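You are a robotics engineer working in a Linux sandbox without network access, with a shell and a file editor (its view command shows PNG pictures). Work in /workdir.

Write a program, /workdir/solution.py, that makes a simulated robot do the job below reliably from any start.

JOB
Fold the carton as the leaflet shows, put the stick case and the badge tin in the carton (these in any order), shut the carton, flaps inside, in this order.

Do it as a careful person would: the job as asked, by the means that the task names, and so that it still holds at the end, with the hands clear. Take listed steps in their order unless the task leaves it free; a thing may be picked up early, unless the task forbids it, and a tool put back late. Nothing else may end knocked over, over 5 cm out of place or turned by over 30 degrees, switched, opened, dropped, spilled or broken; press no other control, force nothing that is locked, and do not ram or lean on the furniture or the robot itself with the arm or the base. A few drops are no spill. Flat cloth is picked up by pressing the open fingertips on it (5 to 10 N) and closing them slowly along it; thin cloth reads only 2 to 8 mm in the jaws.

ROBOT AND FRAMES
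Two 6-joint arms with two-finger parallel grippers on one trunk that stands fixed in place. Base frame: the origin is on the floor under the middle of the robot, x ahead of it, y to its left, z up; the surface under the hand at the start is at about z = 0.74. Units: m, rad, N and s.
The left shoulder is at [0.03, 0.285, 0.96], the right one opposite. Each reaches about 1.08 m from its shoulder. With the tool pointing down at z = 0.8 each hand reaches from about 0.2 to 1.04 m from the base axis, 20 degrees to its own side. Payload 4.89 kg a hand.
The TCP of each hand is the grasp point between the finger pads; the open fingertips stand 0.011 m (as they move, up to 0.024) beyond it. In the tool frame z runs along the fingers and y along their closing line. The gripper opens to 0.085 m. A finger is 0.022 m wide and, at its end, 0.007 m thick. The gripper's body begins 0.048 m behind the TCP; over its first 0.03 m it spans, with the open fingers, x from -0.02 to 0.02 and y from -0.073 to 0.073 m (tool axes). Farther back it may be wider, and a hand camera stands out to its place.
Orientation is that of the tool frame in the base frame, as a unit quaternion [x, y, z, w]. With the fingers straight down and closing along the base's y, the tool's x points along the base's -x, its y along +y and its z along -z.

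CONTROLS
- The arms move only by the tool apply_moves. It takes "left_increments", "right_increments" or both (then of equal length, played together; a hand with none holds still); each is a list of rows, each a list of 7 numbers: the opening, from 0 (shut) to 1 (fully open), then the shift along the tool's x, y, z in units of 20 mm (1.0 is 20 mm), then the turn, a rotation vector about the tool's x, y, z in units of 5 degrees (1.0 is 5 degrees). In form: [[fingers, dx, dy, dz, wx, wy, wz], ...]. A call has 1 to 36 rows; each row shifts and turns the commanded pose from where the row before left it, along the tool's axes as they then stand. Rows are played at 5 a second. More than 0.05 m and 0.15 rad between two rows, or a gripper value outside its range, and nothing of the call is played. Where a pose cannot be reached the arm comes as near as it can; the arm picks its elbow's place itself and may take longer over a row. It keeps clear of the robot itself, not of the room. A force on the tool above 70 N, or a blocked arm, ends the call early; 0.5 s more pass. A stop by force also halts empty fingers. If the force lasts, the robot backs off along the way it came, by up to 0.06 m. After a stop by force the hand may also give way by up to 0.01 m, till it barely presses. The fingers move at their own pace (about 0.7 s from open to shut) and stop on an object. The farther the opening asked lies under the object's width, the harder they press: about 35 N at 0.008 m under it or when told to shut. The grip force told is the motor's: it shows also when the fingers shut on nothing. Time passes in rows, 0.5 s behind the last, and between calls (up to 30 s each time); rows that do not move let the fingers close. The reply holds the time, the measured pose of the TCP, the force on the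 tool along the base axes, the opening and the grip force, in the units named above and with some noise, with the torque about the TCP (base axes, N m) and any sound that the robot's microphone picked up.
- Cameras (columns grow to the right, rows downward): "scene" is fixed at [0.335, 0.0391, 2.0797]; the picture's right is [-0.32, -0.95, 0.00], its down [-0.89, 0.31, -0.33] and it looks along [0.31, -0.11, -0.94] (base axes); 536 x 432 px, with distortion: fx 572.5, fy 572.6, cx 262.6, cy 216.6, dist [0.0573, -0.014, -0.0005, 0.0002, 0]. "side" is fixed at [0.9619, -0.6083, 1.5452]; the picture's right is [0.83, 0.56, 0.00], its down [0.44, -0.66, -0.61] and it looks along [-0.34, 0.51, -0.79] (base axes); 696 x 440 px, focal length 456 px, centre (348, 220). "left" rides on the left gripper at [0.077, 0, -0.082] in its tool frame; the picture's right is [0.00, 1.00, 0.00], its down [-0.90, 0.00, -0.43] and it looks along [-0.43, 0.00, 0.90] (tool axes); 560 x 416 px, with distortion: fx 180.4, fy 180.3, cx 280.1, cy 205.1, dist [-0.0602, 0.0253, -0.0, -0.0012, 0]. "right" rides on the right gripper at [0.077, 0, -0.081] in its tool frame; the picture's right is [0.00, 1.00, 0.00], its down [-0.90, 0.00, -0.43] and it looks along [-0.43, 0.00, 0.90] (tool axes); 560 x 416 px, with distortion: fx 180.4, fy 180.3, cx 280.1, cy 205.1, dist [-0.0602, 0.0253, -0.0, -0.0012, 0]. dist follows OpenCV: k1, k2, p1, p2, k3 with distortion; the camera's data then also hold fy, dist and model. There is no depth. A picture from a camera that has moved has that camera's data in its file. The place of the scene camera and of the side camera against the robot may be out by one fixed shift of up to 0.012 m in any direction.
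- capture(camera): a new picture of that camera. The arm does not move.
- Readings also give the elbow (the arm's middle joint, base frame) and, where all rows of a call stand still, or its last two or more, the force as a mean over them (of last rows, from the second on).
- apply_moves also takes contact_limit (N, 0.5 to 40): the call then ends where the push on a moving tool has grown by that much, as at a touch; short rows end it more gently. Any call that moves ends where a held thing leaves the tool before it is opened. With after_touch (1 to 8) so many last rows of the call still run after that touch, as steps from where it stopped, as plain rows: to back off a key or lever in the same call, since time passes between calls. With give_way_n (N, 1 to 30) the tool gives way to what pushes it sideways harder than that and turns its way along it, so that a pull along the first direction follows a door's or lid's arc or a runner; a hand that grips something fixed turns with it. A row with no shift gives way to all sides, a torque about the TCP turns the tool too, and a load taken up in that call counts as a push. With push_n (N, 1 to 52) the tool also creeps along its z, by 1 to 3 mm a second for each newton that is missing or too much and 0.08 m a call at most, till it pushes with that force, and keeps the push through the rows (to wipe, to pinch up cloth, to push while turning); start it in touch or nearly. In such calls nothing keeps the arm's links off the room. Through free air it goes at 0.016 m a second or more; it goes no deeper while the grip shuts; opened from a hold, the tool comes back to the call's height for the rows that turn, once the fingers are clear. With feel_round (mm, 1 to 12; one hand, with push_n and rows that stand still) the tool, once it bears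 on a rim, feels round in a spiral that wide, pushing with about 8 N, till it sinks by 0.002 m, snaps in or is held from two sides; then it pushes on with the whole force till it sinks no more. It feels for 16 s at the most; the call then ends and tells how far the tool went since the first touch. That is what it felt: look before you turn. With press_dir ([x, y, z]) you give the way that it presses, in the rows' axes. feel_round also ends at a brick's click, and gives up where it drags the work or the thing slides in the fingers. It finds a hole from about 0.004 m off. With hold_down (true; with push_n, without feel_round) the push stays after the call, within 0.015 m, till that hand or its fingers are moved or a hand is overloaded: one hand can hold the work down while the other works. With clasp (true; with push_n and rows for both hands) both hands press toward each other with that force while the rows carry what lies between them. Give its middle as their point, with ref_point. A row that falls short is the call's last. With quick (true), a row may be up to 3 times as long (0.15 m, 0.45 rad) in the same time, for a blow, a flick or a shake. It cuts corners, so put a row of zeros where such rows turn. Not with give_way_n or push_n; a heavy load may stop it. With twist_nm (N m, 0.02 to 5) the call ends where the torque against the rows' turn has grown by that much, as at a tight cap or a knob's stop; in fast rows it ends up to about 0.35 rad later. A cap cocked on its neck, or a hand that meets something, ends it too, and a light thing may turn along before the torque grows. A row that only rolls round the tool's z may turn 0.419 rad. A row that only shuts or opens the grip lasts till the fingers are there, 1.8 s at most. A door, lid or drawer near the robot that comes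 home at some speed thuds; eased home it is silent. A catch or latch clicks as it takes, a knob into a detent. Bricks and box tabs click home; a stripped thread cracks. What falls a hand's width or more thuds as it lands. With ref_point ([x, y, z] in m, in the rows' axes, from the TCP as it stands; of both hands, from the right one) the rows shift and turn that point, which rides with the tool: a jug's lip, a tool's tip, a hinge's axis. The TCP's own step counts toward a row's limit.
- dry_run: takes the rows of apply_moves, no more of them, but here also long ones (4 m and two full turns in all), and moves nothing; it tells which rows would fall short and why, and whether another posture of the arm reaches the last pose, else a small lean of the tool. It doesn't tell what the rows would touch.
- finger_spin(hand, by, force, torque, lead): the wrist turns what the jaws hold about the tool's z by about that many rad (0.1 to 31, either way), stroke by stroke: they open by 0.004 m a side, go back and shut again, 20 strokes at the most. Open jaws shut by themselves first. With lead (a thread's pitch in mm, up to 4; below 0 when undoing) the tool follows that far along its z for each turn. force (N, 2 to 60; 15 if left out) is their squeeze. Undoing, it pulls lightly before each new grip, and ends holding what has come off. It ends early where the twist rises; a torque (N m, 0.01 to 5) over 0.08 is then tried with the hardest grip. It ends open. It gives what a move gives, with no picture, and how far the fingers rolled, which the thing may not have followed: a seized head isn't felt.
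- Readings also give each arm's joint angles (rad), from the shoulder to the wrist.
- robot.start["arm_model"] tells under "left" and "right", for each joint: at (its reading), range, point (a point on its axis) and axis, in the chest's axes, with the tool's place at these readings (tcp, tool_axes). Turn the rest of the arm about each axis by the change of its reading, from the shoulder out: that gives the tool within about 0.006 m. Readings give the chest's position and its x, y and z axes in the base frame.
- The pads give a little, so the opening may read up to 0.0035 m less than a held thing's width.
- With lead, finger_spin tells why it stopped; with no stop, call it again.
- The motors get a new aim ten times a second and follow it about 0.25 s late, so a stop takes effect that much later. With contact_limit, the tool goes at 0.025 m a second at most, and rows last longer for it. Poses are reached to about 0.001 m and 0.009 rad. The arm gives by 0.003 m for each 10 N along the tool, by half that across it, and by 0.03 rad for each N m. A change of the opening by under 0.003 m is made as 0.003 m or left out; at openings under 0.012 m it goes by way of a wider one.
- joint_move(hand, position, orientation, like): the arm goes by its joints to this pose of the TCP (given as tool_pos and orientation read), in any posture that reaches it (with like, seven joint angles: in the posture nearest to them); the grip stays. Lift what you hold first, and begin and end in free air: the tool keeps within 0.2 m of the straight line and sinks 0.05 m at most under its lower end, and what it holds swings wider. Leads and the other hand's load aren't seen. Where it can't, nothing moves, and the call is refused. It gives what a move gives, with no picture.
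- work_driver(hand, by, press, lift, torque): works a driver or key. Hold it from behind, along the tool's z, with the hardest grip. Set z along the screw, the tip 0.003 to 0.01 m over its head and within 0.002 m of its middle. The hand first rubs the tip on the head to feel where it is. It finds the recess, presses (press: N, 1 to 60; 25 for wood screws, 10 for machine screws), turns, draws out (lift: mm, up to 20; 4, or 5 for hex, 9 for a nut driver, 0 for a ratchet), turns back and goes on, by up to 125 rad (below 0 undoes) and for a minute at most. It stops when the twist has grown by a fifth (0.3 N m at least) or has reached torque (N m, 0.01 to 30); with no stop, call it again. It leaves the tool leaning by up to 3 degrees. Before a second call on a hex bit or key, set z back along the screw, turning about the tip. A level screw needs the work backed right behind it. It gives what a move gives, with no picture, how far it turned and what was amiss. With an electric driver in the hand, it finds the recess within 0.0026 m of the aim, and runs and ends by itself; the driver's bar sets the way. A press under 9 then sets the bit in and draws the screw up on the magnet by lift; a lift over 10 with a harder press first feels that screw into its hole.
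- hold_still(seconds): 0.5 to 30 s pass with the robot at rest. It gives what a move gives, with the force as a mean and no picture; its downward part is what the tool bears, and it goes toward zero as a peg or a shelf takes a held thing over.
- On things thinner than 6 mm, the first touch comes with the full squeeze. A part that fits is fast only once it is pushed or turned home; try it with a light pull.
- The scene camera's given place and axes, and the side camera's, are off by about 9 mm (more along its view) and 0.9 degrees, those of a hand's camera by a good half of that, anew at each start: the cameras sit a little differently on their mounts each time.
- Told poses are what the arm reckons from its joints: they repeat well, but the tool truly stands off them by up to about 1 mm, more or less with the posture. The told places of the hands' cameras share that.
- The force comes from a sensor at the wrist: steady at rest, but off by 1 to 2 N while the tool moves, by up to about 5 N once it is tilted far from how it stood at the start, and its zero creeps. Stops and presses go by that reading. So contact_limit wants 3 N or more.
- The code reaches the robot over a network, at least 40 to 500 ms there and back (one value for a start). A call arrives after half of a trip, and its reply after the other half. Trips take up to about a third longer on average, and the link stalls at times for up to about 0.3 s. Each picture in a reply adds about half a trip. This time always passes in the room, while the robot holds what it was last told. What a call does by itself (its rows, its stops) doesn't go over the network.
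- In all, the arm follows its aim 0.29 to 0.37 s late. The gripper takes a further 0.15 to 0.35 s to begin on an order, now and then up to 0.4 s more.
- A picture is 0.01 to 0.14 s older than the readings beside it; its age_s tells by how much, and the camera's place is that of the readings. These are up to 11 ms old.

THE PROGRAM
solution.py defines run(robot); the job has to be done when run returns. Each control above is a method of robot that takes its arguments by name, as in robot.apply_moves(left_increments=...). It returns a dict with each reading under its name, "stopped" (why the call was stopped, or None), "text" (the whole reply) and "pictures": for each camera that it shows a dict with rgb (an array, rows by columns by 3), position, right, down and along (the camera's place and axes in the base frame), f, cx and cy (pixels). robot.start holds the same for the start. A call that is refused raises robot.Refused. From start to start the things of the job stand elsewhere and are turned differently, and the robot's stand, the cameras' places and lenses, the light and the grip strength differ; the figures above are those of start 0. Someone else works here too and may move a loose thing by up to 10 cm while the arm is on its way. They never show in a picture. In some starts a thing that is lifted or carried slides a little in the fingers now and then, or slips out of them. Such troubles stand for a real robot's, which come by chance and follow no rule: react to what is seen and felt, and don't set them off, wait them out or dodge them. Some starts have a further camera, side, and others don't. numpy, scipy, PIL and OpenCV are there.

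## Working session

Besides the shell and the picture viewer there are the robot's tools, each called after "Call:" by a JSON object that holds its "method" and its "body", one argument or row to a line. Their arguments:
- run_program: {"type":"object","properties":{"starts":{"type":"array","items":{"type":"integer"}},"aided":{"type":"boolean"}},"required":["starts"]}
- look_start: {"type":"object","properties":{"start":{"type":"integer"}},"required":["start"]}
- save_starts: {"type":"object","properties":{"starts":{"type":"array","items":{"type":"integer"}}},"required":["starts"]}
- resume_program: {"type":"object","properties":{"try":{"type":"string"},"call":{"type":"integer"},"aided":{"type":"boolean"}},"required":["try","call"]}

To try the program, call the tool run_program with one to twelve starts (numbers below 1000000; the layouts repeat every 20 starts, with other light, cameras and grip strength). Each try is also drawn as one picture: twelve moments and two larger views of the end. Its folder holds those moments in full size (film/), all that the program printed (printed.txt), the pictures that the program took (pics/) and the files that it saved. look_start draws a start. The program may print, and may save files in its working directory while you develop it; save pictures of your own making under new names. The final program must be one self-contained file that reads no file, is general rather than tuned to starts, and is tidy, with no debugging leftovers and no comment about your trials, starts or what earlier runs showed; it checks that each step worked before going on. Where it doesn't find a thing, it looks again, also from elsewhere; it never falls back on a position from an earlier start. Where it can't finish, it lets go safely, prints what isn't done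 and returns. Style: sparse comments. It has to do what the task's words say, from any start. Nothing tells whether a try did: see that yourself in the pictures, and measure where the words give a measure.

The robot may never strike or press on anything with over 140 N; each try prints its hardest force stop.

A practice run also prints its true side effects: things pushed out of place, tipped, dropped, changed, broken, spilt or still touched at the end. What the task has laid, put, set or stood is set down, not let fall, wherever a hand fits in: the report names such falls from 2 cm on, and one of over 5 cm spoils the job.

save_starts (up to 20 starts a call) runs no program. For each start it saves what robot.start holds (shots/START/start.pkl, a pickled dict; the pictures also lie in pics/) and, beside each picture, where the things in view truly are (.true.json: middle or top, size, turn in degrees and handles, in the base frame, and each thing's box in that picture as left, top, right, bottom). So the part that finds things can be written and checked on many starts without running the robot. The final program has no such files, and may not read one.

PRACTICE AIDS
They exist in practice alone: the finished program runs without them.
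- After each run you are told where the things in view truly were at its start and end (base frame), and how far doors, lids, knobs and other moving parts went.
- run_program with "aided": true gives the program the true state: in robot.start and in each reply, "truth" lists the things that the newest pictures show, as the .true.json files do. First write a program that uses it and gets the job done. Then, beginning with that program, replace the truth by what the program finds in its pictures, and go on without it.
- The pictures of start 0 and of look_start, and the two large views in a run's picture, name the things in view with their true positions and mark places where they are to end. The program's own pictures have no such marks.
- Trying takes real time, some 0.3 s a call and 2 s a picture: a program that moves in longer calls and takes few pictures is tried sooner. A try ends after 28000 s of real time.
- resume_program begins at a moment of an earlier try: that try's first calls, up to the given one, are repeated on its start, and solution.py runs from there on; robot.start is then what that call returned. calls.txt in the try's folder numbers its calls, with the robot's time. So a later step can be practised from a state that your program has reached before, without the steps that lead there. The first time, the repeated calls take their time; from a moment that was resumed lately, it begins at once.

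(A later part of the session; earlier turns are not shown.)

Call:
{"method": "run_program", "body": {
  "starts": [4,0,17],
  "aided": true
}}

```text
start 4: the program ran to its end; ended at 621 s after 286 calls; force stops 0; side effects: none; picture: runs/048_start4/film.png
truly, at the start (base frame, m): carton middle [0.847, 0.176, 0.741], turned 165.0 degrees; stick case middle [0.776, -0.277, 0.748], turned 160.0 degrees; carton inside top [0.847, 0.175, 0.743], turned 165.0 degrees; badge tin middle [0.798, 0.42, 0.748], turned -112.0 degrees; carton lid flap middle [0.774, -0.101, 0.741], turned to 0.0 degrees (shut 90.0, open 0.0); carton right lid wing middle [0.704, 0.008, 0.741], turned to 0.0 degrees (shut 90.0, open 0.0); carton lid middle [0.797, -0.013, 0.741], turned to 0.0 degrees (shut 90.0, open 0.0); carton left lid wing middle [0.889, -0.041, 0.741], turned to 0.0 degrees (shut 90.0, open 0.0); carton right back ear middle [0.72, 0.107, 0.741], turned to 0.0 degrees (shut 90.0, open 0.0); carton back wall middle [0.822, 0.079, 0.741], turned to -0.0 degrees (shut 90.0, open 0.0); carton right front ear middle [0.772, 0.302, 0.741], turned to -0.0 degrees (shut 90.0, open 0.0); carton left back ear middle [0.924, 0.053, 0.741], turned to 0.0 degrees (shut 90.0, open 0.0); carton right side middle [0.745, 0.203, 0.741], turned to -0.0 degrees (shut 90.0, open 0.0)
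truly, at the end (base frame, m): carton middle [0.704, 0.031, 0.741], turned -167.0 degrees; stick case middle [0.683, 0.025, 0.751], turned 103.0 degrees; carton inside top [0.704, 0.029, 0.743], turned -167.0 degrees; badge tin middle [0.738, 0.037, 0.751], turned -100.0 degrees; carton lid flap middle [0.688, 0.099, 0.822], turned to 62.2 degrees (shut 90.0, open 0.0); carton inner wall middle [0.681, 0.129, 0.795], turned to 45.9 degrees (shut 90.0, open 0.0); carton wall top middle [0.678, 0.143, 0.774], turned to 47.9 degrees (shut 90.0, open 0.0); carton front wall middle [0.682, 0.125, 0.756], turned to 36.9 degrees (shut 90.0, open 0.0); carton left front ear middle [0.773, 0.15, 0.765], turned to -20.6 degrees (shut 90.0, open 0.0); carton right front ear middle [0.635, 0.094, 0.766], turned to 84.2 degrees (shut 90.0, open 0.0); carton lid middle [0.706, 0.019, 0.813], turned to 74.7 degrees (shut 90.0, open 0.0); carton left lid wing middle [0.779, 0.045, 0.796], turned to 91.9 degrees (shut 90.0, open 0.0); carton left side middle [0.785, 0.049, 0.766], turned to 85.5 degrees (shut 90.0, open 0.0); carton right lid wing middle [0.629, 0.011, 0.796], turned to 89.7 degrees (shut 90.0, open 0.0); carton right side middle [0.624, 0.013, 0.766], turned to 88.6 degrees (shut 90.0, open 0.0); carton left back ear middle [0.775, -0.027, 0.768], turned to 93.0 degrees (shut 90.0, open 0.0)
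truly, parts that move: carton lid flap turns from 90 (shut) to 0 (open) degrees: 0 at the start, -0.3 to 123.1 on the way, 62.2 at the end; carton right lid wing turns from 90 (shut) to 0 (open) degrees: 0 at the start, 0 to 159.8 on the way, 89.7 at the end; carton lid turns from 90 (shut) to 0 (open) degrees: 0 at the start, -7.9 to 87.4 on the way, 74.7 at the end; carton left lid wing turns from 90 (shut) to 0 (open) degrees: 0 at the start, 0 to 158.1 on the way, 91.9 at the end; carton right back ear turns from 90 (shut) to 0 (open) degrees: 0 at the start, -28.9 to 138 on the way, 94.2 at the end; carton back wall turns from 90 (shut) to 0 (open) degrees: -0 at the start, -1.1 to 91.3 on the way, 86.4 at the end; carton right front ear turns from 90 (shut) to 0 (open) degrees: -0 at the start, -29 to 136.8 on the way, 84.2 at the end; carton left back ear turns from 90 (shut) to 0 (open) degrees: 0 at the start, -21.6 to 135.2 on the way, 93 at the end
core 0.89 err [ 0. -2.  4.] 1
[stick case close] score 0.88 err [-1. -1.  4.] 1
    grip w 39.9 39 N
[look q 0.92] t=44 #7 err [0.8 0.2 0.5] at [847. 176.] -14.8  
[look q 0.72] t=60 #9 err [ 2.1 -1.9 -0.2] at [736.  14.] 3.3  
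[look q 0.83] t=71 #11 err [ 1.2 -0.6  0.4] at [729. -33.] -0.2  
[calibrated q 0.99] t=85 #17 err [-0.4  0.2 -0.1] at [729. -33.] -0.2  
== fold_sides
[look q 1.00] t=102 #18 err [-0.3  0.4 -0.1] at [729. -33.] -0.2  
SHORT right [ 2.6  1.  -1. ] [-0.3 -0.1 -0.3]
[look q 0.98] t=134 #19 err [-0.8  0.2 -0.1] at [730. -33.] 0.2 sr=87 efr=-14 ebr=-14 
[look q 0.99] t=145 #20 err [-0.5  0.5 -0.1] at [728. -33.] 0.4  
[look q 0.94] t=180 #21 err [-0.   0.6  0. ] at [728. -33.] -0.1 sl=85 efl=-9 
== fold_ears
[look q 1.05] t=215 #22 err [0.2 0.4 0. ] at [728. -33.] -0.0 sl=81 sr=83 ebl=79 ebr=81 
[look q 0.96] t=223 #24 err [-1.2  1.  -0.2] at [728. -33.] 0.1  
[look q 0.84] t=235 #25 err [-3.4  1.1  0.2] at [728. -33.] 0.1  
SHORT left [73.3 36.9 69.5] [ 0.2 -0.6  0.7]
[look q 0.94] t=265 #26 err [-2.   1.1  0.4] at [728. -33.] 0.2 efr=80 
== fold_front
[look q 0.85] t=294 #27 err [-5.   2.   0.2] at [728. -33.] 0.2 sl=74 efl=-14 fw=41 top=16 
    pinch w 16.5 grip 25 [-6.6 -0.9  7. ]
    press [-17.6  -6.5  60.2] set()
[look q 0.66] t=336 #29 err [0.8 0.6 0.1] at [730. -31.] -1.1 sr=87 efl=-10 efr=85 fw=52 top=55 in=52 
== fold_lid
[look q 0.54] t=406 #31 err [1.8 0.1 0.4] at [727. -29.] -1.2 flap=56 wr=94 
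[look q 0.55] t=447 #33 err [ 0.5 -0.   0.2] at [728. -29.] -1.5 wl=93 
== fold_back
[stick case close] score 0.65 err [ 1.2 -0.1  4. ] -1
    grip w 39.9 39 N
[look q 0.65] t=472 #36 err [-0.5  0.9 -0.2] at [710.  17.] 13.2 sl=67 fw=51 
[look q 0.48] t=520 #38 err [3.3 1.  1.9] at [709.  18.] 13.1 sr=83 efr=82 wr=90 
== load
[stick case close] score 0.79 err [-0.8  0.1  4. ] 0
    grip w 39.9 38 N
[look q 0.50] t=544 #41 err [3.2 2.4 1.6] at [707.  18.] 13.0  
[stick case loaded] score 0.72 err [0.3 3.8 1. ] 1
[badge tin close] score 0.51 err [ 1. -4.  4.] 
    grip w 50.7 38 N
[look q 0.51] t=569 #44 err [3.3 0.3 1.8] at [707.  18.] 13.0 fw=48 top=53 
[badge tin loaded] score 0.74 err [ 4.9 -4.   1. ] 
== shut
[free] t=594 efl=-16 efr=87 ebl=103 ebr=90 fw=42 top=55 bw=90 lid=57 | at [704.3  26. ] 12.3 tilt 0
[nudged] t=603 sr=89 efr=86 ebl=105 fw=43 top=63 in=58 lid=65 flap=113 | at [703.9  28.8] 12.8 tilt 0
[look q 0.36] t=620 #48 err [ 12.8 -34.   -0.3] at [704.  31.] 12.7 sl=86 efl=-21 ebl=93 fw=37 top=48 in=46 lid=75 flap=62

start 0: the program ran to its end; ended at 611 s after 262 calls; force stops 0; side effects: none; picture: runs/048_start0/film.png
truly, at the start (base frame, m): carton middle [0.649, -0.096, 0.741], turned -7.0 degrees; stick case middle [0.76, -0.41, 0.748], turned -81.0 degrees; carton inside top [0.65, -0.094, 0.743], turned -7.0 degrees; badge tin middle [0.843, 0.298, 0.748], turned 98.0 degrees; carton lid flap middle [0.686, 0.189, 0.741], turned to 0.0 degrees (shut 90.0, open 0.0); carton lid middle [0.674, 0.099, 0.741], turned to 0.0 degrees (shut 90.0, open 0.0); carton left lid wing middle [0.58, 0.114, 0.741], turned to 0.0 degrees (shut 90.0, open 0.0); carton right lid wing middle [0.769, 0.09, 0.741], turned to 0.0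 degrees (shut 90.0, open 0.0); carton back wall middle [0.662, 0.004, 0.741], turned to -0.0 degrees (shut 90.0, open 0.0); carton left back ear middle [0.557, 0.017, 0.741], turned to 0.0 degrees (shut 90.0, open 0.0); carton right back ear middle [0.767, -0.01, 0.741], turned to 0.0 degrees (shut 90.0, open 0.0); carton left side middle [0.545, -0.083, 0.741], turned to -0.0 degrees (shut 90.0, open 0.0); carton right side middle [0.754, -0.109, 0.741], turned to -0.0 degrees (shut 90.0, open 0.0); carton inner wall middle [0.63, -0.25, 0.741], turned to 0.0 degrees (shut 90.0, open 0.0); carton wall top middle [0.633, -0.223, 0.741], turned to -0.0 degrees (shut 90.0, open 0.0); carton right front ear middle [0.741, -0.211, 0.741], turned to -0.0 degrees (shut 90.0, open 0.0)
truly, at the end (base frame, m): carton middle [0.663, -0.099, 0.741], turned -2.0 degrees; stick case middle [0.649, -0.102, 0.751], turned -90.0 degrees; carton inside top [0.663, -0.097, 0.743], turned -2.0 degrees; badge tin middle [0.705, -0.101, 0.751], turned 96.0 degrees; carton inner wall middle [0.66, -0.189, 0.797], turned to 41.6 degrees (shut 90.0, open 0.0); carton wall top middle [0.659, -0.208, 0.779], turned to 55.0 degrees (shut 90.0, open 0.0); carton front wall middle [0.659, -0.192, 0.759], turned to 45.4 degrees (shut 90.0, open 0.0); carton right front ear middle [0.715, -0.179, 0.768], turned to 81.5 degrees (shut 90.0, open 0.0); carton left front ear middle [0.607, -0.173, 0.767], turned to 84.0 degrees (shut 90.0, open 0.0); carton lid middle [0.667, -0.008, 0.849], turned to 52.0 degrees (shut 90.0, open 0.0); carton lid flap middle [0.666, -0.04, 0.93], turned to 38.4 degrees (shut 90.0, open 0.0); carton right side middle [0.747, -0.102, 0.766], turned to 84.5 degrees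 (shut 90.0, open 0.0); carton left side middle [0.581, -0.095, 0.766], turned to 87.1 degrees (shut 90.0, open 0.0); carton left lid wing middle [0.589, -0.024, 0.847], turned to 89.8 degrees (shut 90.0, open 0.0); carton right lid wing middle [0.742, -0.03, 0.847], turned to 92.5 degrees (shut 90.0, open 0.0); carton back wall middle [0.667, -0.007, 0.76], turned to 51.1 degrees (shut 90.0, open 0.0)
truly, parts that move: carton lid flap turns from 90 (shut) to 0 (open) degrees: 0 at the start, 0 to 103.3 on the way, 38.4 at the end; carton lid turns from 90 (shut) to 0 (open) degrees: 0 at the start, -7.8 to 88.9 on the way, 52 at the end; carton left lid wing turns from 90 (shut) to 0 (open) degrees: 0 at the start, 0 to 159.6 on the way, 89.8 at the end; carton right lid wing turns from 90 (shut) to 0 (open) degrees: 0 at the start, 0 to 157.5 on the way, 92.5 at the end; carton back wall turns from 90 (shut) to 0 (open) degrees: -0 at the start, -1.3 to 90.7 on the way, 51.1 at the end; carton left back ear turns from 90 (shut) to 0 (open) degrees: 0 at the start, -27.9 to 139 on the way, 89.5 at the end; carton right back ear turns from 90 (shut) to 0 (open) degrees: 0 at the start, -18.4 to 134.6 on the way, 82.9 at the end; carton left side turns from 90 (shut) to 0 (open) degrees: -0 at the start, -0 to 146.7 on the way, 87.1 at the end
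[survey q 0.98 edge 514.0] t=4 #2 err [-5.6 -2.3  0.1] at [649. -96.] -7.2  
[stick case seek] score 0.66 err [-13.  17.   4.] 3
[badge tin seek] score 0.69 err [-9. -5.  4.] 
[look q 0.78] t=11 #4 err [-3.6 -1.7  0.3] at [649. -96.] -7.3  
[look q 0.79] t=20 #6 err [-4.1 -0.6  0.3] at [676. -94.] -1.4  
[calibrated q 0.97] t=37 #12 err [-1.  -0.5 -0.1] at [676. -94.] -1.4  
== fold_sides
[look q 0.97] t=55 #13 err [-0.8 -0.9  0. ] at [676. -94.] -1.4  
[look q 1.01] t=90 #14 err [-0.8 -0.9 -0.1] at [677. -94.] -1.5 sl=87 efl=-13 ebl=-13 
[look q 1.01] t=102 #15 err [-0.9 -0.8  0. ] at [676. -95.] -1.8  
[look q 0.96] t=138 #16 err [ 0.3 -1.   0.3] at [675. -94.] -1.3 sr=85 efr=-7 
== fold_ears
[look q 1.07] t=174 #17 err [-0.6 -1.   0. ] at [676. -95.] -1.3 sl=83 sr=80 ebl=81 ebr=79 
[look q 0.96] t=183 #19 err [-2.  -0.2 -0.3] at [675. -95.] -1.4  
[look q 0.77] t=195 #20 err [-4.4  0.5  0.3] at [675. -95.] -1.5  
[look q 0.87] t=230 #21 err [-4.2  0.6  0.9] at [675. -94.] -1.5 efl=79 efr=80 
== fold_front
[look q 0.85] t=260 #22 err [-6.6  2.3  0.6] at [676. -94.] -1.6 sl=81 fw=50 
    pinch w 17.5 grip 30 [-7.7  7.1  7.6]
    press [-14.3   7.2  57.5] set()
[look q 0.80] t=303 #24 err [ 0.5 -0.4  0.2] at [676. -96.] -0.8 sl=87 efl=85 efr=83 fw=52 top=55 in=42 
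== fold_lid
[look q 0.75] t=381 #26 err [ 0.2 -0.9  0.1] at [674. -98.] -0.7 flap=56 wl=94 
[look q 0.75] t=427 #28 err [ 1.8 -1.3  0.8] at [673. -98.] -0.3 wr=93 
== fold_back
[badge tin close] score 0.79 err [ 1. -1.  4.] 
    grip w 50.9 34 N
[look q 0.70] t=453 #31 err [ 0.7 -1.2  0.4] at [673. -98.] -0.3  
[look q 0.57] t=502 #33 err [ -1.9 -22.8   0.3] at [672. -99.] 0.0 sl=84 efl=82 efr=80 bw=40 wl=90 
== load
[stick case close] score 0.81 err [ 0. -1.  4.] 0
    grip w 39.9 35 N
[look q 0.63] t=530 #36 err [-7.5 -6.5  0.4] at [663. -94.] -2.8  
[stick case loaded] score 0.76 err [ 0.9 11.1  1. ] 1
[badge tin close] score 0.71 err [-5.8  0.1  4. ] 
    grip w 50.9 34 N
[look q 0.66] t=554 #39 err [ -6.3 -22.    2. ] at [663. -94.] -2.8 fw=50 top=54 
[badge tin loaded] score 0.67 err [4.7 5.8 1. ] 
== shut
[free] t=580 efl=86 efr=86 ebl=90 ebr=90 fw=44 top=55 bw=90 lid=58 flap=54 | at [ 663.  -103.7] -3.0 tilt 0
[nudged] t=590 efr=88 fw=53 top=67 in=49 bw=86 lid=76 flap=99 | at [664.  -95.3] -3.0 tilt 0
[look q 0.56] t=610 #43 err [ -2.3 -27.   -0.8] at [663. -99.] -2.2 sl=87 sr=84 efl=84 efr=82 fw=45 top=55 in=42 bw=51 lid=52 flap=38

start 17: the program ran to its end; ended at 647 s after 264 calls; force stops 0; side effects: none; picture: runs/048_start17/film.png
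truly, at the start (base frame, m): carton middle [0.555, 0.023, 0.741], turned 33.0 degrees; stick case middle [0.642, -0.252, 0.748], turned -11.0 degrees; carton inside top [0.554, 0.025, 0.743], turned 33.0 degrees; badge tin middle [0.526, 0.486, 0.748], turned 107.0 degrees; carton right lid wing middle [0.525, 0.242, 0.741], turned to 0.0 degrees (shut 90.0, open 0.0); carton right back ear middle [0.588, 0.165, 0.741], turned to 0.0 degrees (shut 90.0, open 0.0); carton inner wall middle [0.641, -0.106, 0.741], turned to 0.0 degrees (shut 90.0, open 0.0); carton left front ear middle [0.523, -0.12, 0.741], turned to -0.0 degrees (shut 90.0, open 0.0); carton wall top middle [0.626, -0.084, 0.741], turned to -0.0 degrees (shut 90.0, open 0.0); leaflet middle [0.883, 0.203, 0.873], turned -83.0 degrees; carton front wall middle [0.611, -0.061, 0.741], turned to -0.0 degrees (shut 90.0, open 0.0); carton lid flap middle [0.397, 0.263, 0.741], turned to 0.0 degrees (shut 90.0, open 0.0); carton lid middle [0.447, 0.187, 0.741], turned to -0.0 degrees (shut 90.0, open 0.0); carton left side middle [0.467, -0.035, 0.741], turned to 0.0 degrees (shut 90.0, open 0.0); carton right front ear middle [0.7, -0.004, 0.741], turned to -0.0 degrees (shut 90.0, open 0.0); carton right side middle [0.643, 0.081, 0.741], turned to -0.0 degrees (shut 90.0, open 0.0)
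truly, at the end (base frame, m): carton middle [0.526, -0.025, 0.741], turned -1.0 degrees; stick case middle [0.502, -0.021, 0.751], turned -90.0 degrees; carton inside top [0.526, -0.023, 0.743], turned -1.0 degrees; badge tin middle [0.563, -0.025, 0.751], turned 105.0 degrees; carton wall top middle [0.525, -0.098, 0.79], turned to 80.5 degrees (shut 90.0, open 0.0); carton front wall middle [0.525, -0.101, 0.766], turned to 89.5 degrees (shut 90.0, open 0.0); carton inner wall middle [0.525, -0.094, 0.767], turned to 98.6 degrees (shut 90.0, open 0.0); carton left front ear middle [0.473, -0.097, 0.766], turned to 89.6 degrees (shut 90.0, open 0.0); carton lid flap middle [0.525, -0.09, 0.763], turned to 84.6 degrees (shut 90.0, open 0.0); carton right front ear middle [0.577, -0.099, 0.766], turned to 89.6 degrees (shut 90.0, open 0.0); carton lid middle [0.526, -0.017, 0.786], turned to 95.1 degrees (shut 90.0, open 0.0); carton left side middle [0.444, -0.023, 0.766], turned to 89.7 degrees (shut 90.0, open 0.0); carton left lid wing middle [0.449, -0.019, 0.768], turned to 89.2 degrees (shut 90.0, open 0.0); carton right lid wing middle [0.602, -0.021, 0.768], turned to 92.6 degrees (shut 90.0, open 0.0); carton right side middle [0.608, -0.026, 0.766], turned to 89.7 degrees (shut 90.0, open 0.0); carton left back ear middle [0.472, 0.05, 0.766], turned to 89.7 degrees (shut 90.0, open 0.0)
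truly, parts that move: carton right lid wing turns from 90 (shut) to 0 (open) degrees: 0 at the start, 0 to 158.3 on the way, 92.6 at the end; carton right back ear turns from 90 (shut) to 0 (open) degrees: 0 at the start, -25.9 to 135.4 on the way, 90.7 at the end; carton inner wall turns from 90 (shut) to 0 (open) degrees: 0 at the start, 0 to 121.4 on the way, 98.6 at the end; carton left front ear turns from 90 (shut) to 0 (open) degrees: -0 at the start, -27.9 to 137.6 on the way, 89.6 at the end; carton wall top turns from 90 (shut) to 0 (open) degrees: -0 at the start, -0.1 to 91.6 on the way, 80.5 at the end; carton front wall turns from 90 (shut) to 0 (open) degrees: -0 at the start, -0 to 92.5 on the way, 89.5 at the end; carton lid flap turns from 90 (shut) to 0 (open) degrees: 0 at the start, 0 to 101.4 on the way, 84.6 at the end; carton lid turns from 90 (shut) to 0 (open) degrees: -0 at the start, -4.5 to 95.1 on the way, 95.1 at the end
[survey q 0.86 edge 362.0] t=4 #2 err [5.6 1.2 0.3] at [555.  23.] 33.3  
[stick case seek] score 0.80 err [5. 3. 4.] 0
[badge tin seek] score 0.80 err [1. 6. 4.] 
[stick case close] score 0.84 err [3. 3. 4.] 0
    grip w 40.0 21 N
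[look q 0.73] t=32 #5 err [4.6 0.2 0.1] at [555.  23.] 33.3  
[look q 1.04] t=49 #7 err [1.9 3.3 0.1] at [528. -19.] -0.8  
[calibrated q 0.98] t=65 #13 err [ 0.2  0.  -0.2] at [528. -19.] -0.8  
== fold_sides
[look q 1.02] t=85 #14 err [ 0.9  0.2 -0. ] at [528. -19.] -0.8  
[look q 0.98] t=120 #15 err [ 0.3  0.1 -0.1] at [529. -19.] -1.1 sl=87 efl=-13 ebl=-13 
[look q 0.98] t=133 #16 err [ 0.1  0.4 -0.1] at [528. -19.] -1.2  
[look q 1.02] t=171 #17 err [-0.2  0.2 -0.2] at [527. -19.] -0.8 sr=86 efr=-12 
== fold_ears
[look q 1.03] t=207 #18 err [ 0.2  0.1 -0.1] at [528. -19.] -0.7 sl=82 sr=83 ebl=81 ebr=79 
[look q 1.00] t=217 #20 err [-1.2  0.3 -0.5] at [527. -19.] -0.8  
[look q 0.76] t=229 #21 err [-1.7  0.6 -0.1] at [527. -19.] -0.8  
[look q 1.16] t=265 #22 err [-1.5  1.   0.2] at [527. -19.] -1.1 efl=80 efr=80 
== fold_front
[look q 0.87] t=297 #23 err [-4.8  3.   0.2] at [528. -19.] -1.0 sr=81 fw=50 top=3 
    pinch w 9.3 grip 13 [-6.5  0.4  0.7]
    HEARD {'heard': 'click, click'}
    press [-9.   4.5 32.8] {'click'}
[look q 0.96] t=335 #25 err [ 0.5  0.6 -0. ] at [529. -19.] -1.3 sl=90 efl=90 efr=90 fw=89 top=91 in=88 
== fold_lid
[look q 0.96] t=415 #27 err [ 0.9  0.9 -0.2] at [527. -20.] -1.3 flap=55 wl=96 
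    CLEAR 6 at row 17/24
[look q 0.96] t=459 #29 err [ 0.3  0.9 -0. ] at [527. -21.] -1.0 wr=93 
== fold_back
[badge tin close] score 0.83 err [1. 1. 4.] 
    grip w 51.2 20 N
[look q 0.96] t=489 #32 err [ 0.7  1.  -0. ] at [527. -21.] -1.0  
[look q 0.96] t=537 #34 err [1.  2.5 0.3] at [526. -21.] -0.8 sr=89 top=80 in=98 bw=39 wl=89 
== load
[stick case close] score 0.75 err [1.3 0.8 4. ] -1
    grip w 40.3 21 N
[look q 0.98] t=564 #37 err [0.9 2.7 0.3] at [526. -21.] -0.8  
[stick case loaded] score 0.78 err [1.  4.8 1. ] -1
[badge tin close] score 0.81 err [-0.3  1.   4. ] 
    grip w 51.2 21 N
[look q 0.94] t=589 #40 err [0.9 2.1 0.4] at [526. -21.] -0.8  
[badge tin loaded] score 0.65 err [4.2 5.9 1. ] 
== shut
[free] t=617 ebl=90 ebr=90 bw=90 lid=59 | at [526.  -25.7] -0.8 tilt 0
[nudged] t=627 bw=86 lid=78 flap=100 | at [526.  -22.7] -0.8 tilt 0
[look q 0.84] t=646 #44 err [-0.5  1.1  0.2] at [526. -25.] -1.0 lid=95 flap=85
```

```bash
cd /workdir && ls && cat mk && wc -l dev/*.py && cat dev/motion.py
```

```text
__pycache__
dev
geo.py
mk
pics
runs
shots
solution.py
start0
summ.py
#!/bin/sh
cd /workdir; cat dev/motion.py dev/vision.py dev/steps.py dev/job.py dev/aid.py dev/$1 > solution.py; python3 -m py_compile solution.py
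  132 dev/aid.py
   17 dev/e1.py
   24 dev/e2.py
   25 dev/e3.py
   27 dev/e4.py
   27 dev/e5.py
   26 dev/e6.py
   36 dev/e7.py
   36 dev/e8.py
   14 dev/e9.py
   31 dev/fake.py
   28 dev/fake2.py
  276 dev/job.py
   23 dev/kin.py
   62 dev/lib0.py
  223 dev/motion.py
   29 dev/off.py
   18 dev/rim.py
    8 dev/show.py
  239 dev/steps.py
  221 dev/steps_040.py
   21 dev/vis.py
  311 dev/vision.py
   13 dev/x1.py
    8 dev/x2.py
   10 dev/x3.py
   14 dev/x4.py
   15 dev/x5.py
    8 dev/x6.py
   20 dev/x7.py
   16 dev/x8.py
    2 dev/y1.py
   23 dev/y2.py
    5 dev/y3.py
   31 dev/y4.py
 2019 total
import re

import cv2
import numpy as np
from scipy.optimize import least_squares
from scipy.spatial.transform import Rotation

UP = np.array([0.0, 0.0, 1.0])


class Failed(Exception):
    pass


def unit(v):
    v = np.asarray(v, float)
    return v / np.linalg.norm(v)


def turn(axis, degrees):
    return Rotation.from_rotvec(unit(axis) * np.radians(degrees)).as_matrix()


def sin(degrees):
    return np.sin(np.radians(degrees))


def cos(degrees):
    return np.cos(np.radians(degrees))


def aim(camera, lean=(0, 0)):
    """Fingers down, the camera toward `camera`, the hand's body leaning by the vector `lean` (degrees)."""
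    x = unit([camera[0], camera[1], 0])
    R = np.column_stack([x, np.cross(-UP, x), -UP])
    angle = np.hypot(*lean)
    return turn([-lean[1], lean[0], 0], angle) @ R if angle else R


def tip_reach(gap):
    """How far the fingertips stand beyond the TCP at this gap (mm)."""
    return np.sqrt(55.0 ** 2 - (gap / 2 - 6.5) ** 2) - 30.7


def corners(gap):
    """The fingertips' corners in the tool frame, from the middle between the tips (mm)."""
    return np.array([[x, s * (gap / 2 + y), 0] for x in (-11, 11) for s in (-1, 1) for y in (0, 7)])


def corner(R, gap, toward):
    """The place on the fingertips' ends that lies farthest along `toward`."""
    c = corners(gap)
    reach = c @ R.T @ unit(toward)
    return c[reach > reach.max() - 0.05].mean(0)


def angle_between(R, Q):
    return np.degrees(Rotation.from_matrix(R.T @ Q).magnitude())


def strides(a, b):
    """How many rows it takes from one pose to another."""
    return int(max(np.linalg.norm(b[0] - a[0]) / 48, angle_between(a[1], b[1]) / 8.3)) + 1


def between(a, b, share):
    w = Rotation.from_matrix(a[1].T @ b[1]).as_rotvec()
    return a[0] + (b[0] - a[0]) * share, a[1] @ Rotation.from_rotvec(w * share).as_matrix(), a[2] + (b[2] - a[2]) * share


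class Frame:
    """A frame on the table in mm: u away from the robot, v toward the lid; mirrored if the lid is at the right."""

    def __init__(self, origin, yaw, mirror=1):
        self.origin, self.yaw, self.mirror = np.array(origin, float), yaw, mirror
        self.axes = turn(UP, yaw) @ np.diag([1.0, mirror, 1.0])

    def moved(self, x, y, yaw=0):
        return Frame(self.origin + (x, y, 0), self.yaw + yaw, self.mirror)

    def world(self, points):
        return self.origin + np.asarray(points, float) @ self.axes.T

    def local(self, points):
        return (np.asarray(points, float) - self.origin) @ self.axes

    def world_turn(self, R):
        return self.axes @ R @ np.diag([1.0, self.mirror, 1.0])

    def local_turn(self, R):
        return self.axes.T @ R @ np.diag([1.0, self.mirror, 1.0])


BASE = Frame((0, 0, 0), 0)


class Hand:
    """One hand's commanded and measured state (mm, base frame)."""

    def __init__(self, name, reply):
        self.name, self.side = name, 1 if name == "left" else -1
        self.read(reply)
        self.p, self.R, self.gap = self.at, self.axes, min(self.width, 85.0)

    def read(self, reply):
        self.at = np.array(reply[self.name + "_tool_pos"], float) * 1000
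        self.axes = Rotation.from_quat(reply[self.name + "_orientation"]).as_matrix()
        self.force = np.array(reply[self.name + "_ft_force"], float)
        self.width = reply[self.name + "_grip_width"] * 1000

    def stretch(self, point):
        """How far out from the shoulder a point lies; fingers that point down reach 880."""
        return np.hypot(point[0] - 30, point[1] - 285 * self.side)


class Path:
    """Rows of commanded poses for one hand, given by where a place on its fingertips goes in a frame."""

    def __init__(self, hand, frame):
        self.hand, self.frame = hand, frame
        self.restart()

    def restart(self):
        self.rows = []
        self.p, self.R, self.gap = self.frame.local(self.hand.p), self.frame.local_turn(self.hand.R), self.hand.gap

    def point(self, ref=(0, 0, 0)):
        return self.p + self.R @ (np.array(ref, float) + (0, 0, tip_reach(self.gap)))

    def to(self, point=None, R=None, gap=None, ref=(0, 0, 0), speed=150, spin=35, rows=1):
        if R is not None and R[:, 0] @ self.R[:, 0] < -0.6 and self.R[0, 0] > -0.99:
            self.to(R=aim((-1, 0)))  # the wrist cannot turn the other way round
        start, R0, gap0 = self.point(ref), self.R, self.gap
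        point = start if point is None else np.array(point, float)
        R = R0 if R is None else R
        gap = gap0 if gap is None else gap
        w = Rotation.from_matrix(R0.T @ R).as_rotvec()
        n = int(np.ceil(max(rows, np.linalg.norm(point - start) / speed * 5, np.degrees(np.linalg.norm(w)) / spin * 5)))
        for k in np.arange(1, n + 1) / n:
            self.R = R0 @ Rotation.from_rotvec(w * k).as_matrix()
            self.gap = gap0 + (gap - gap0) * k
            self.p = start + (point - start) * k - self.R @ (np.array(ref, float) + (0, 0, tip_reach(self.gap)))
            self.rows.append((self.frame.world(self.p), self.frame.world_turn(self.R), self.gap))
        return self

    def by(self, shift, **how):
        return self.to(self.point() + shift, **how)

    def height(self, z, **how):
        return self.by((0, 0, z - self.point()[2]), **how)

    def grip(self, gap):
        """Open or shut the fingers while the hand stands still."""
        self.gap = gap
        return self.wait(1.2)

    def wait(self, seconds):
        return self.to(rows=round(seconds * 5))


class Rig:
    def __init__(self, robot):
        self.robot = robot
        self.hands = {name: Hand(name, robot.start) for name in ("left", "right")}
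        self.heard = set()

    def read(self, reply):
        self.reply = reply
        self.heard.update(re.findall(r"\w+", reply.get("heard") or ""))
        for hand in self.hands.values():
            hand.read(reply)

    def hold(self, seconds):
        self.read(self.robot.hold_still(seconds=seconds))

    @staticmethod
    def increments(hand, rows):
        p, R, out = hand.p, hand.R, []
        for q, Q, gap in rows:
            w = np.degrees(Rotation.from_matrix(R.T @ Q).as_rotvec())
            out.append([float(v) for v in (np.clip(gap / 85, 0, 1), *(R.T @ (q - p) / 20), *(w / 5))])
            p, R = q, Q
        return out

    def play(self, *paths, carrying=False, **options):
        """Run the paths together; they are empty afterwards and go on from where the hands are."""
        paths = [getattr(path, "path", path) for path in paths]
        stopped = self.send(paths, carrying, options)
        for path in paths:
            path.restart()
        return stopped

    def send(self, paths, carrying, options):
        n = max(len(path.rows) for path in paths)
        todo = {path.hand: path.rows + path.rows[-1:] * (n - len(path.rows)) for path in paths if path.rows}
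        while n:
            steps = max(strides((hand.p, hand.R), rows[0]) for hand, rows in todo.items())
            for hand, rows in todo.items():
                rows[:1] = [between((hand.p, hand.R, rows[0][2]), rows[0], (k + 1) / steps) for k in range(steps)]
            n += steps - 1
            self.read(self.robot.apply_moves(**{h.name + "_increments": self.increments(h, r[:36]) for h, r in todo.items()}, **options))
            stopped = self.reply["stopped"]
            row = re.search(r"row (\d+)", stopped or "row 36")
            row = min(int(row.group(1)) if row else 1, n)
            for hand in self.hands.values():
                if stopped:
                    todo.setdefault(hand, [(hand.p, hand.R, hand.gap)] * n)
                    hand.p, hand.R, hand.gap = hand.at, hand.axes, todo[hand][row - 1][2]
                elif hand in todo:
                    hand.p, hand.R, hand.gap = todo[hand][row - 1]
            # A stop also comes when fingers that only pressed on the card leave it.
            if stopped and (carrying or "held thing" not in stopped):
                if not options: print("STOP", stopped[:70])  #D
                return stopped
            row -= bool(stopped)
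            n -= row
            todo = {hand: rows[row:] for hand, rows in todo.items()}
        for hand in todo:
            if np.linalg.norm(hand.at - hand.p) > 2.2 + 0.7 * np.linalg.norm(hand.force):
                print("SHORT", hand.name, hand.at - hand.p, hand.force)  #D
                hand.p, hand.R = hand.at, hand.axes
                return "short"
        return None
```

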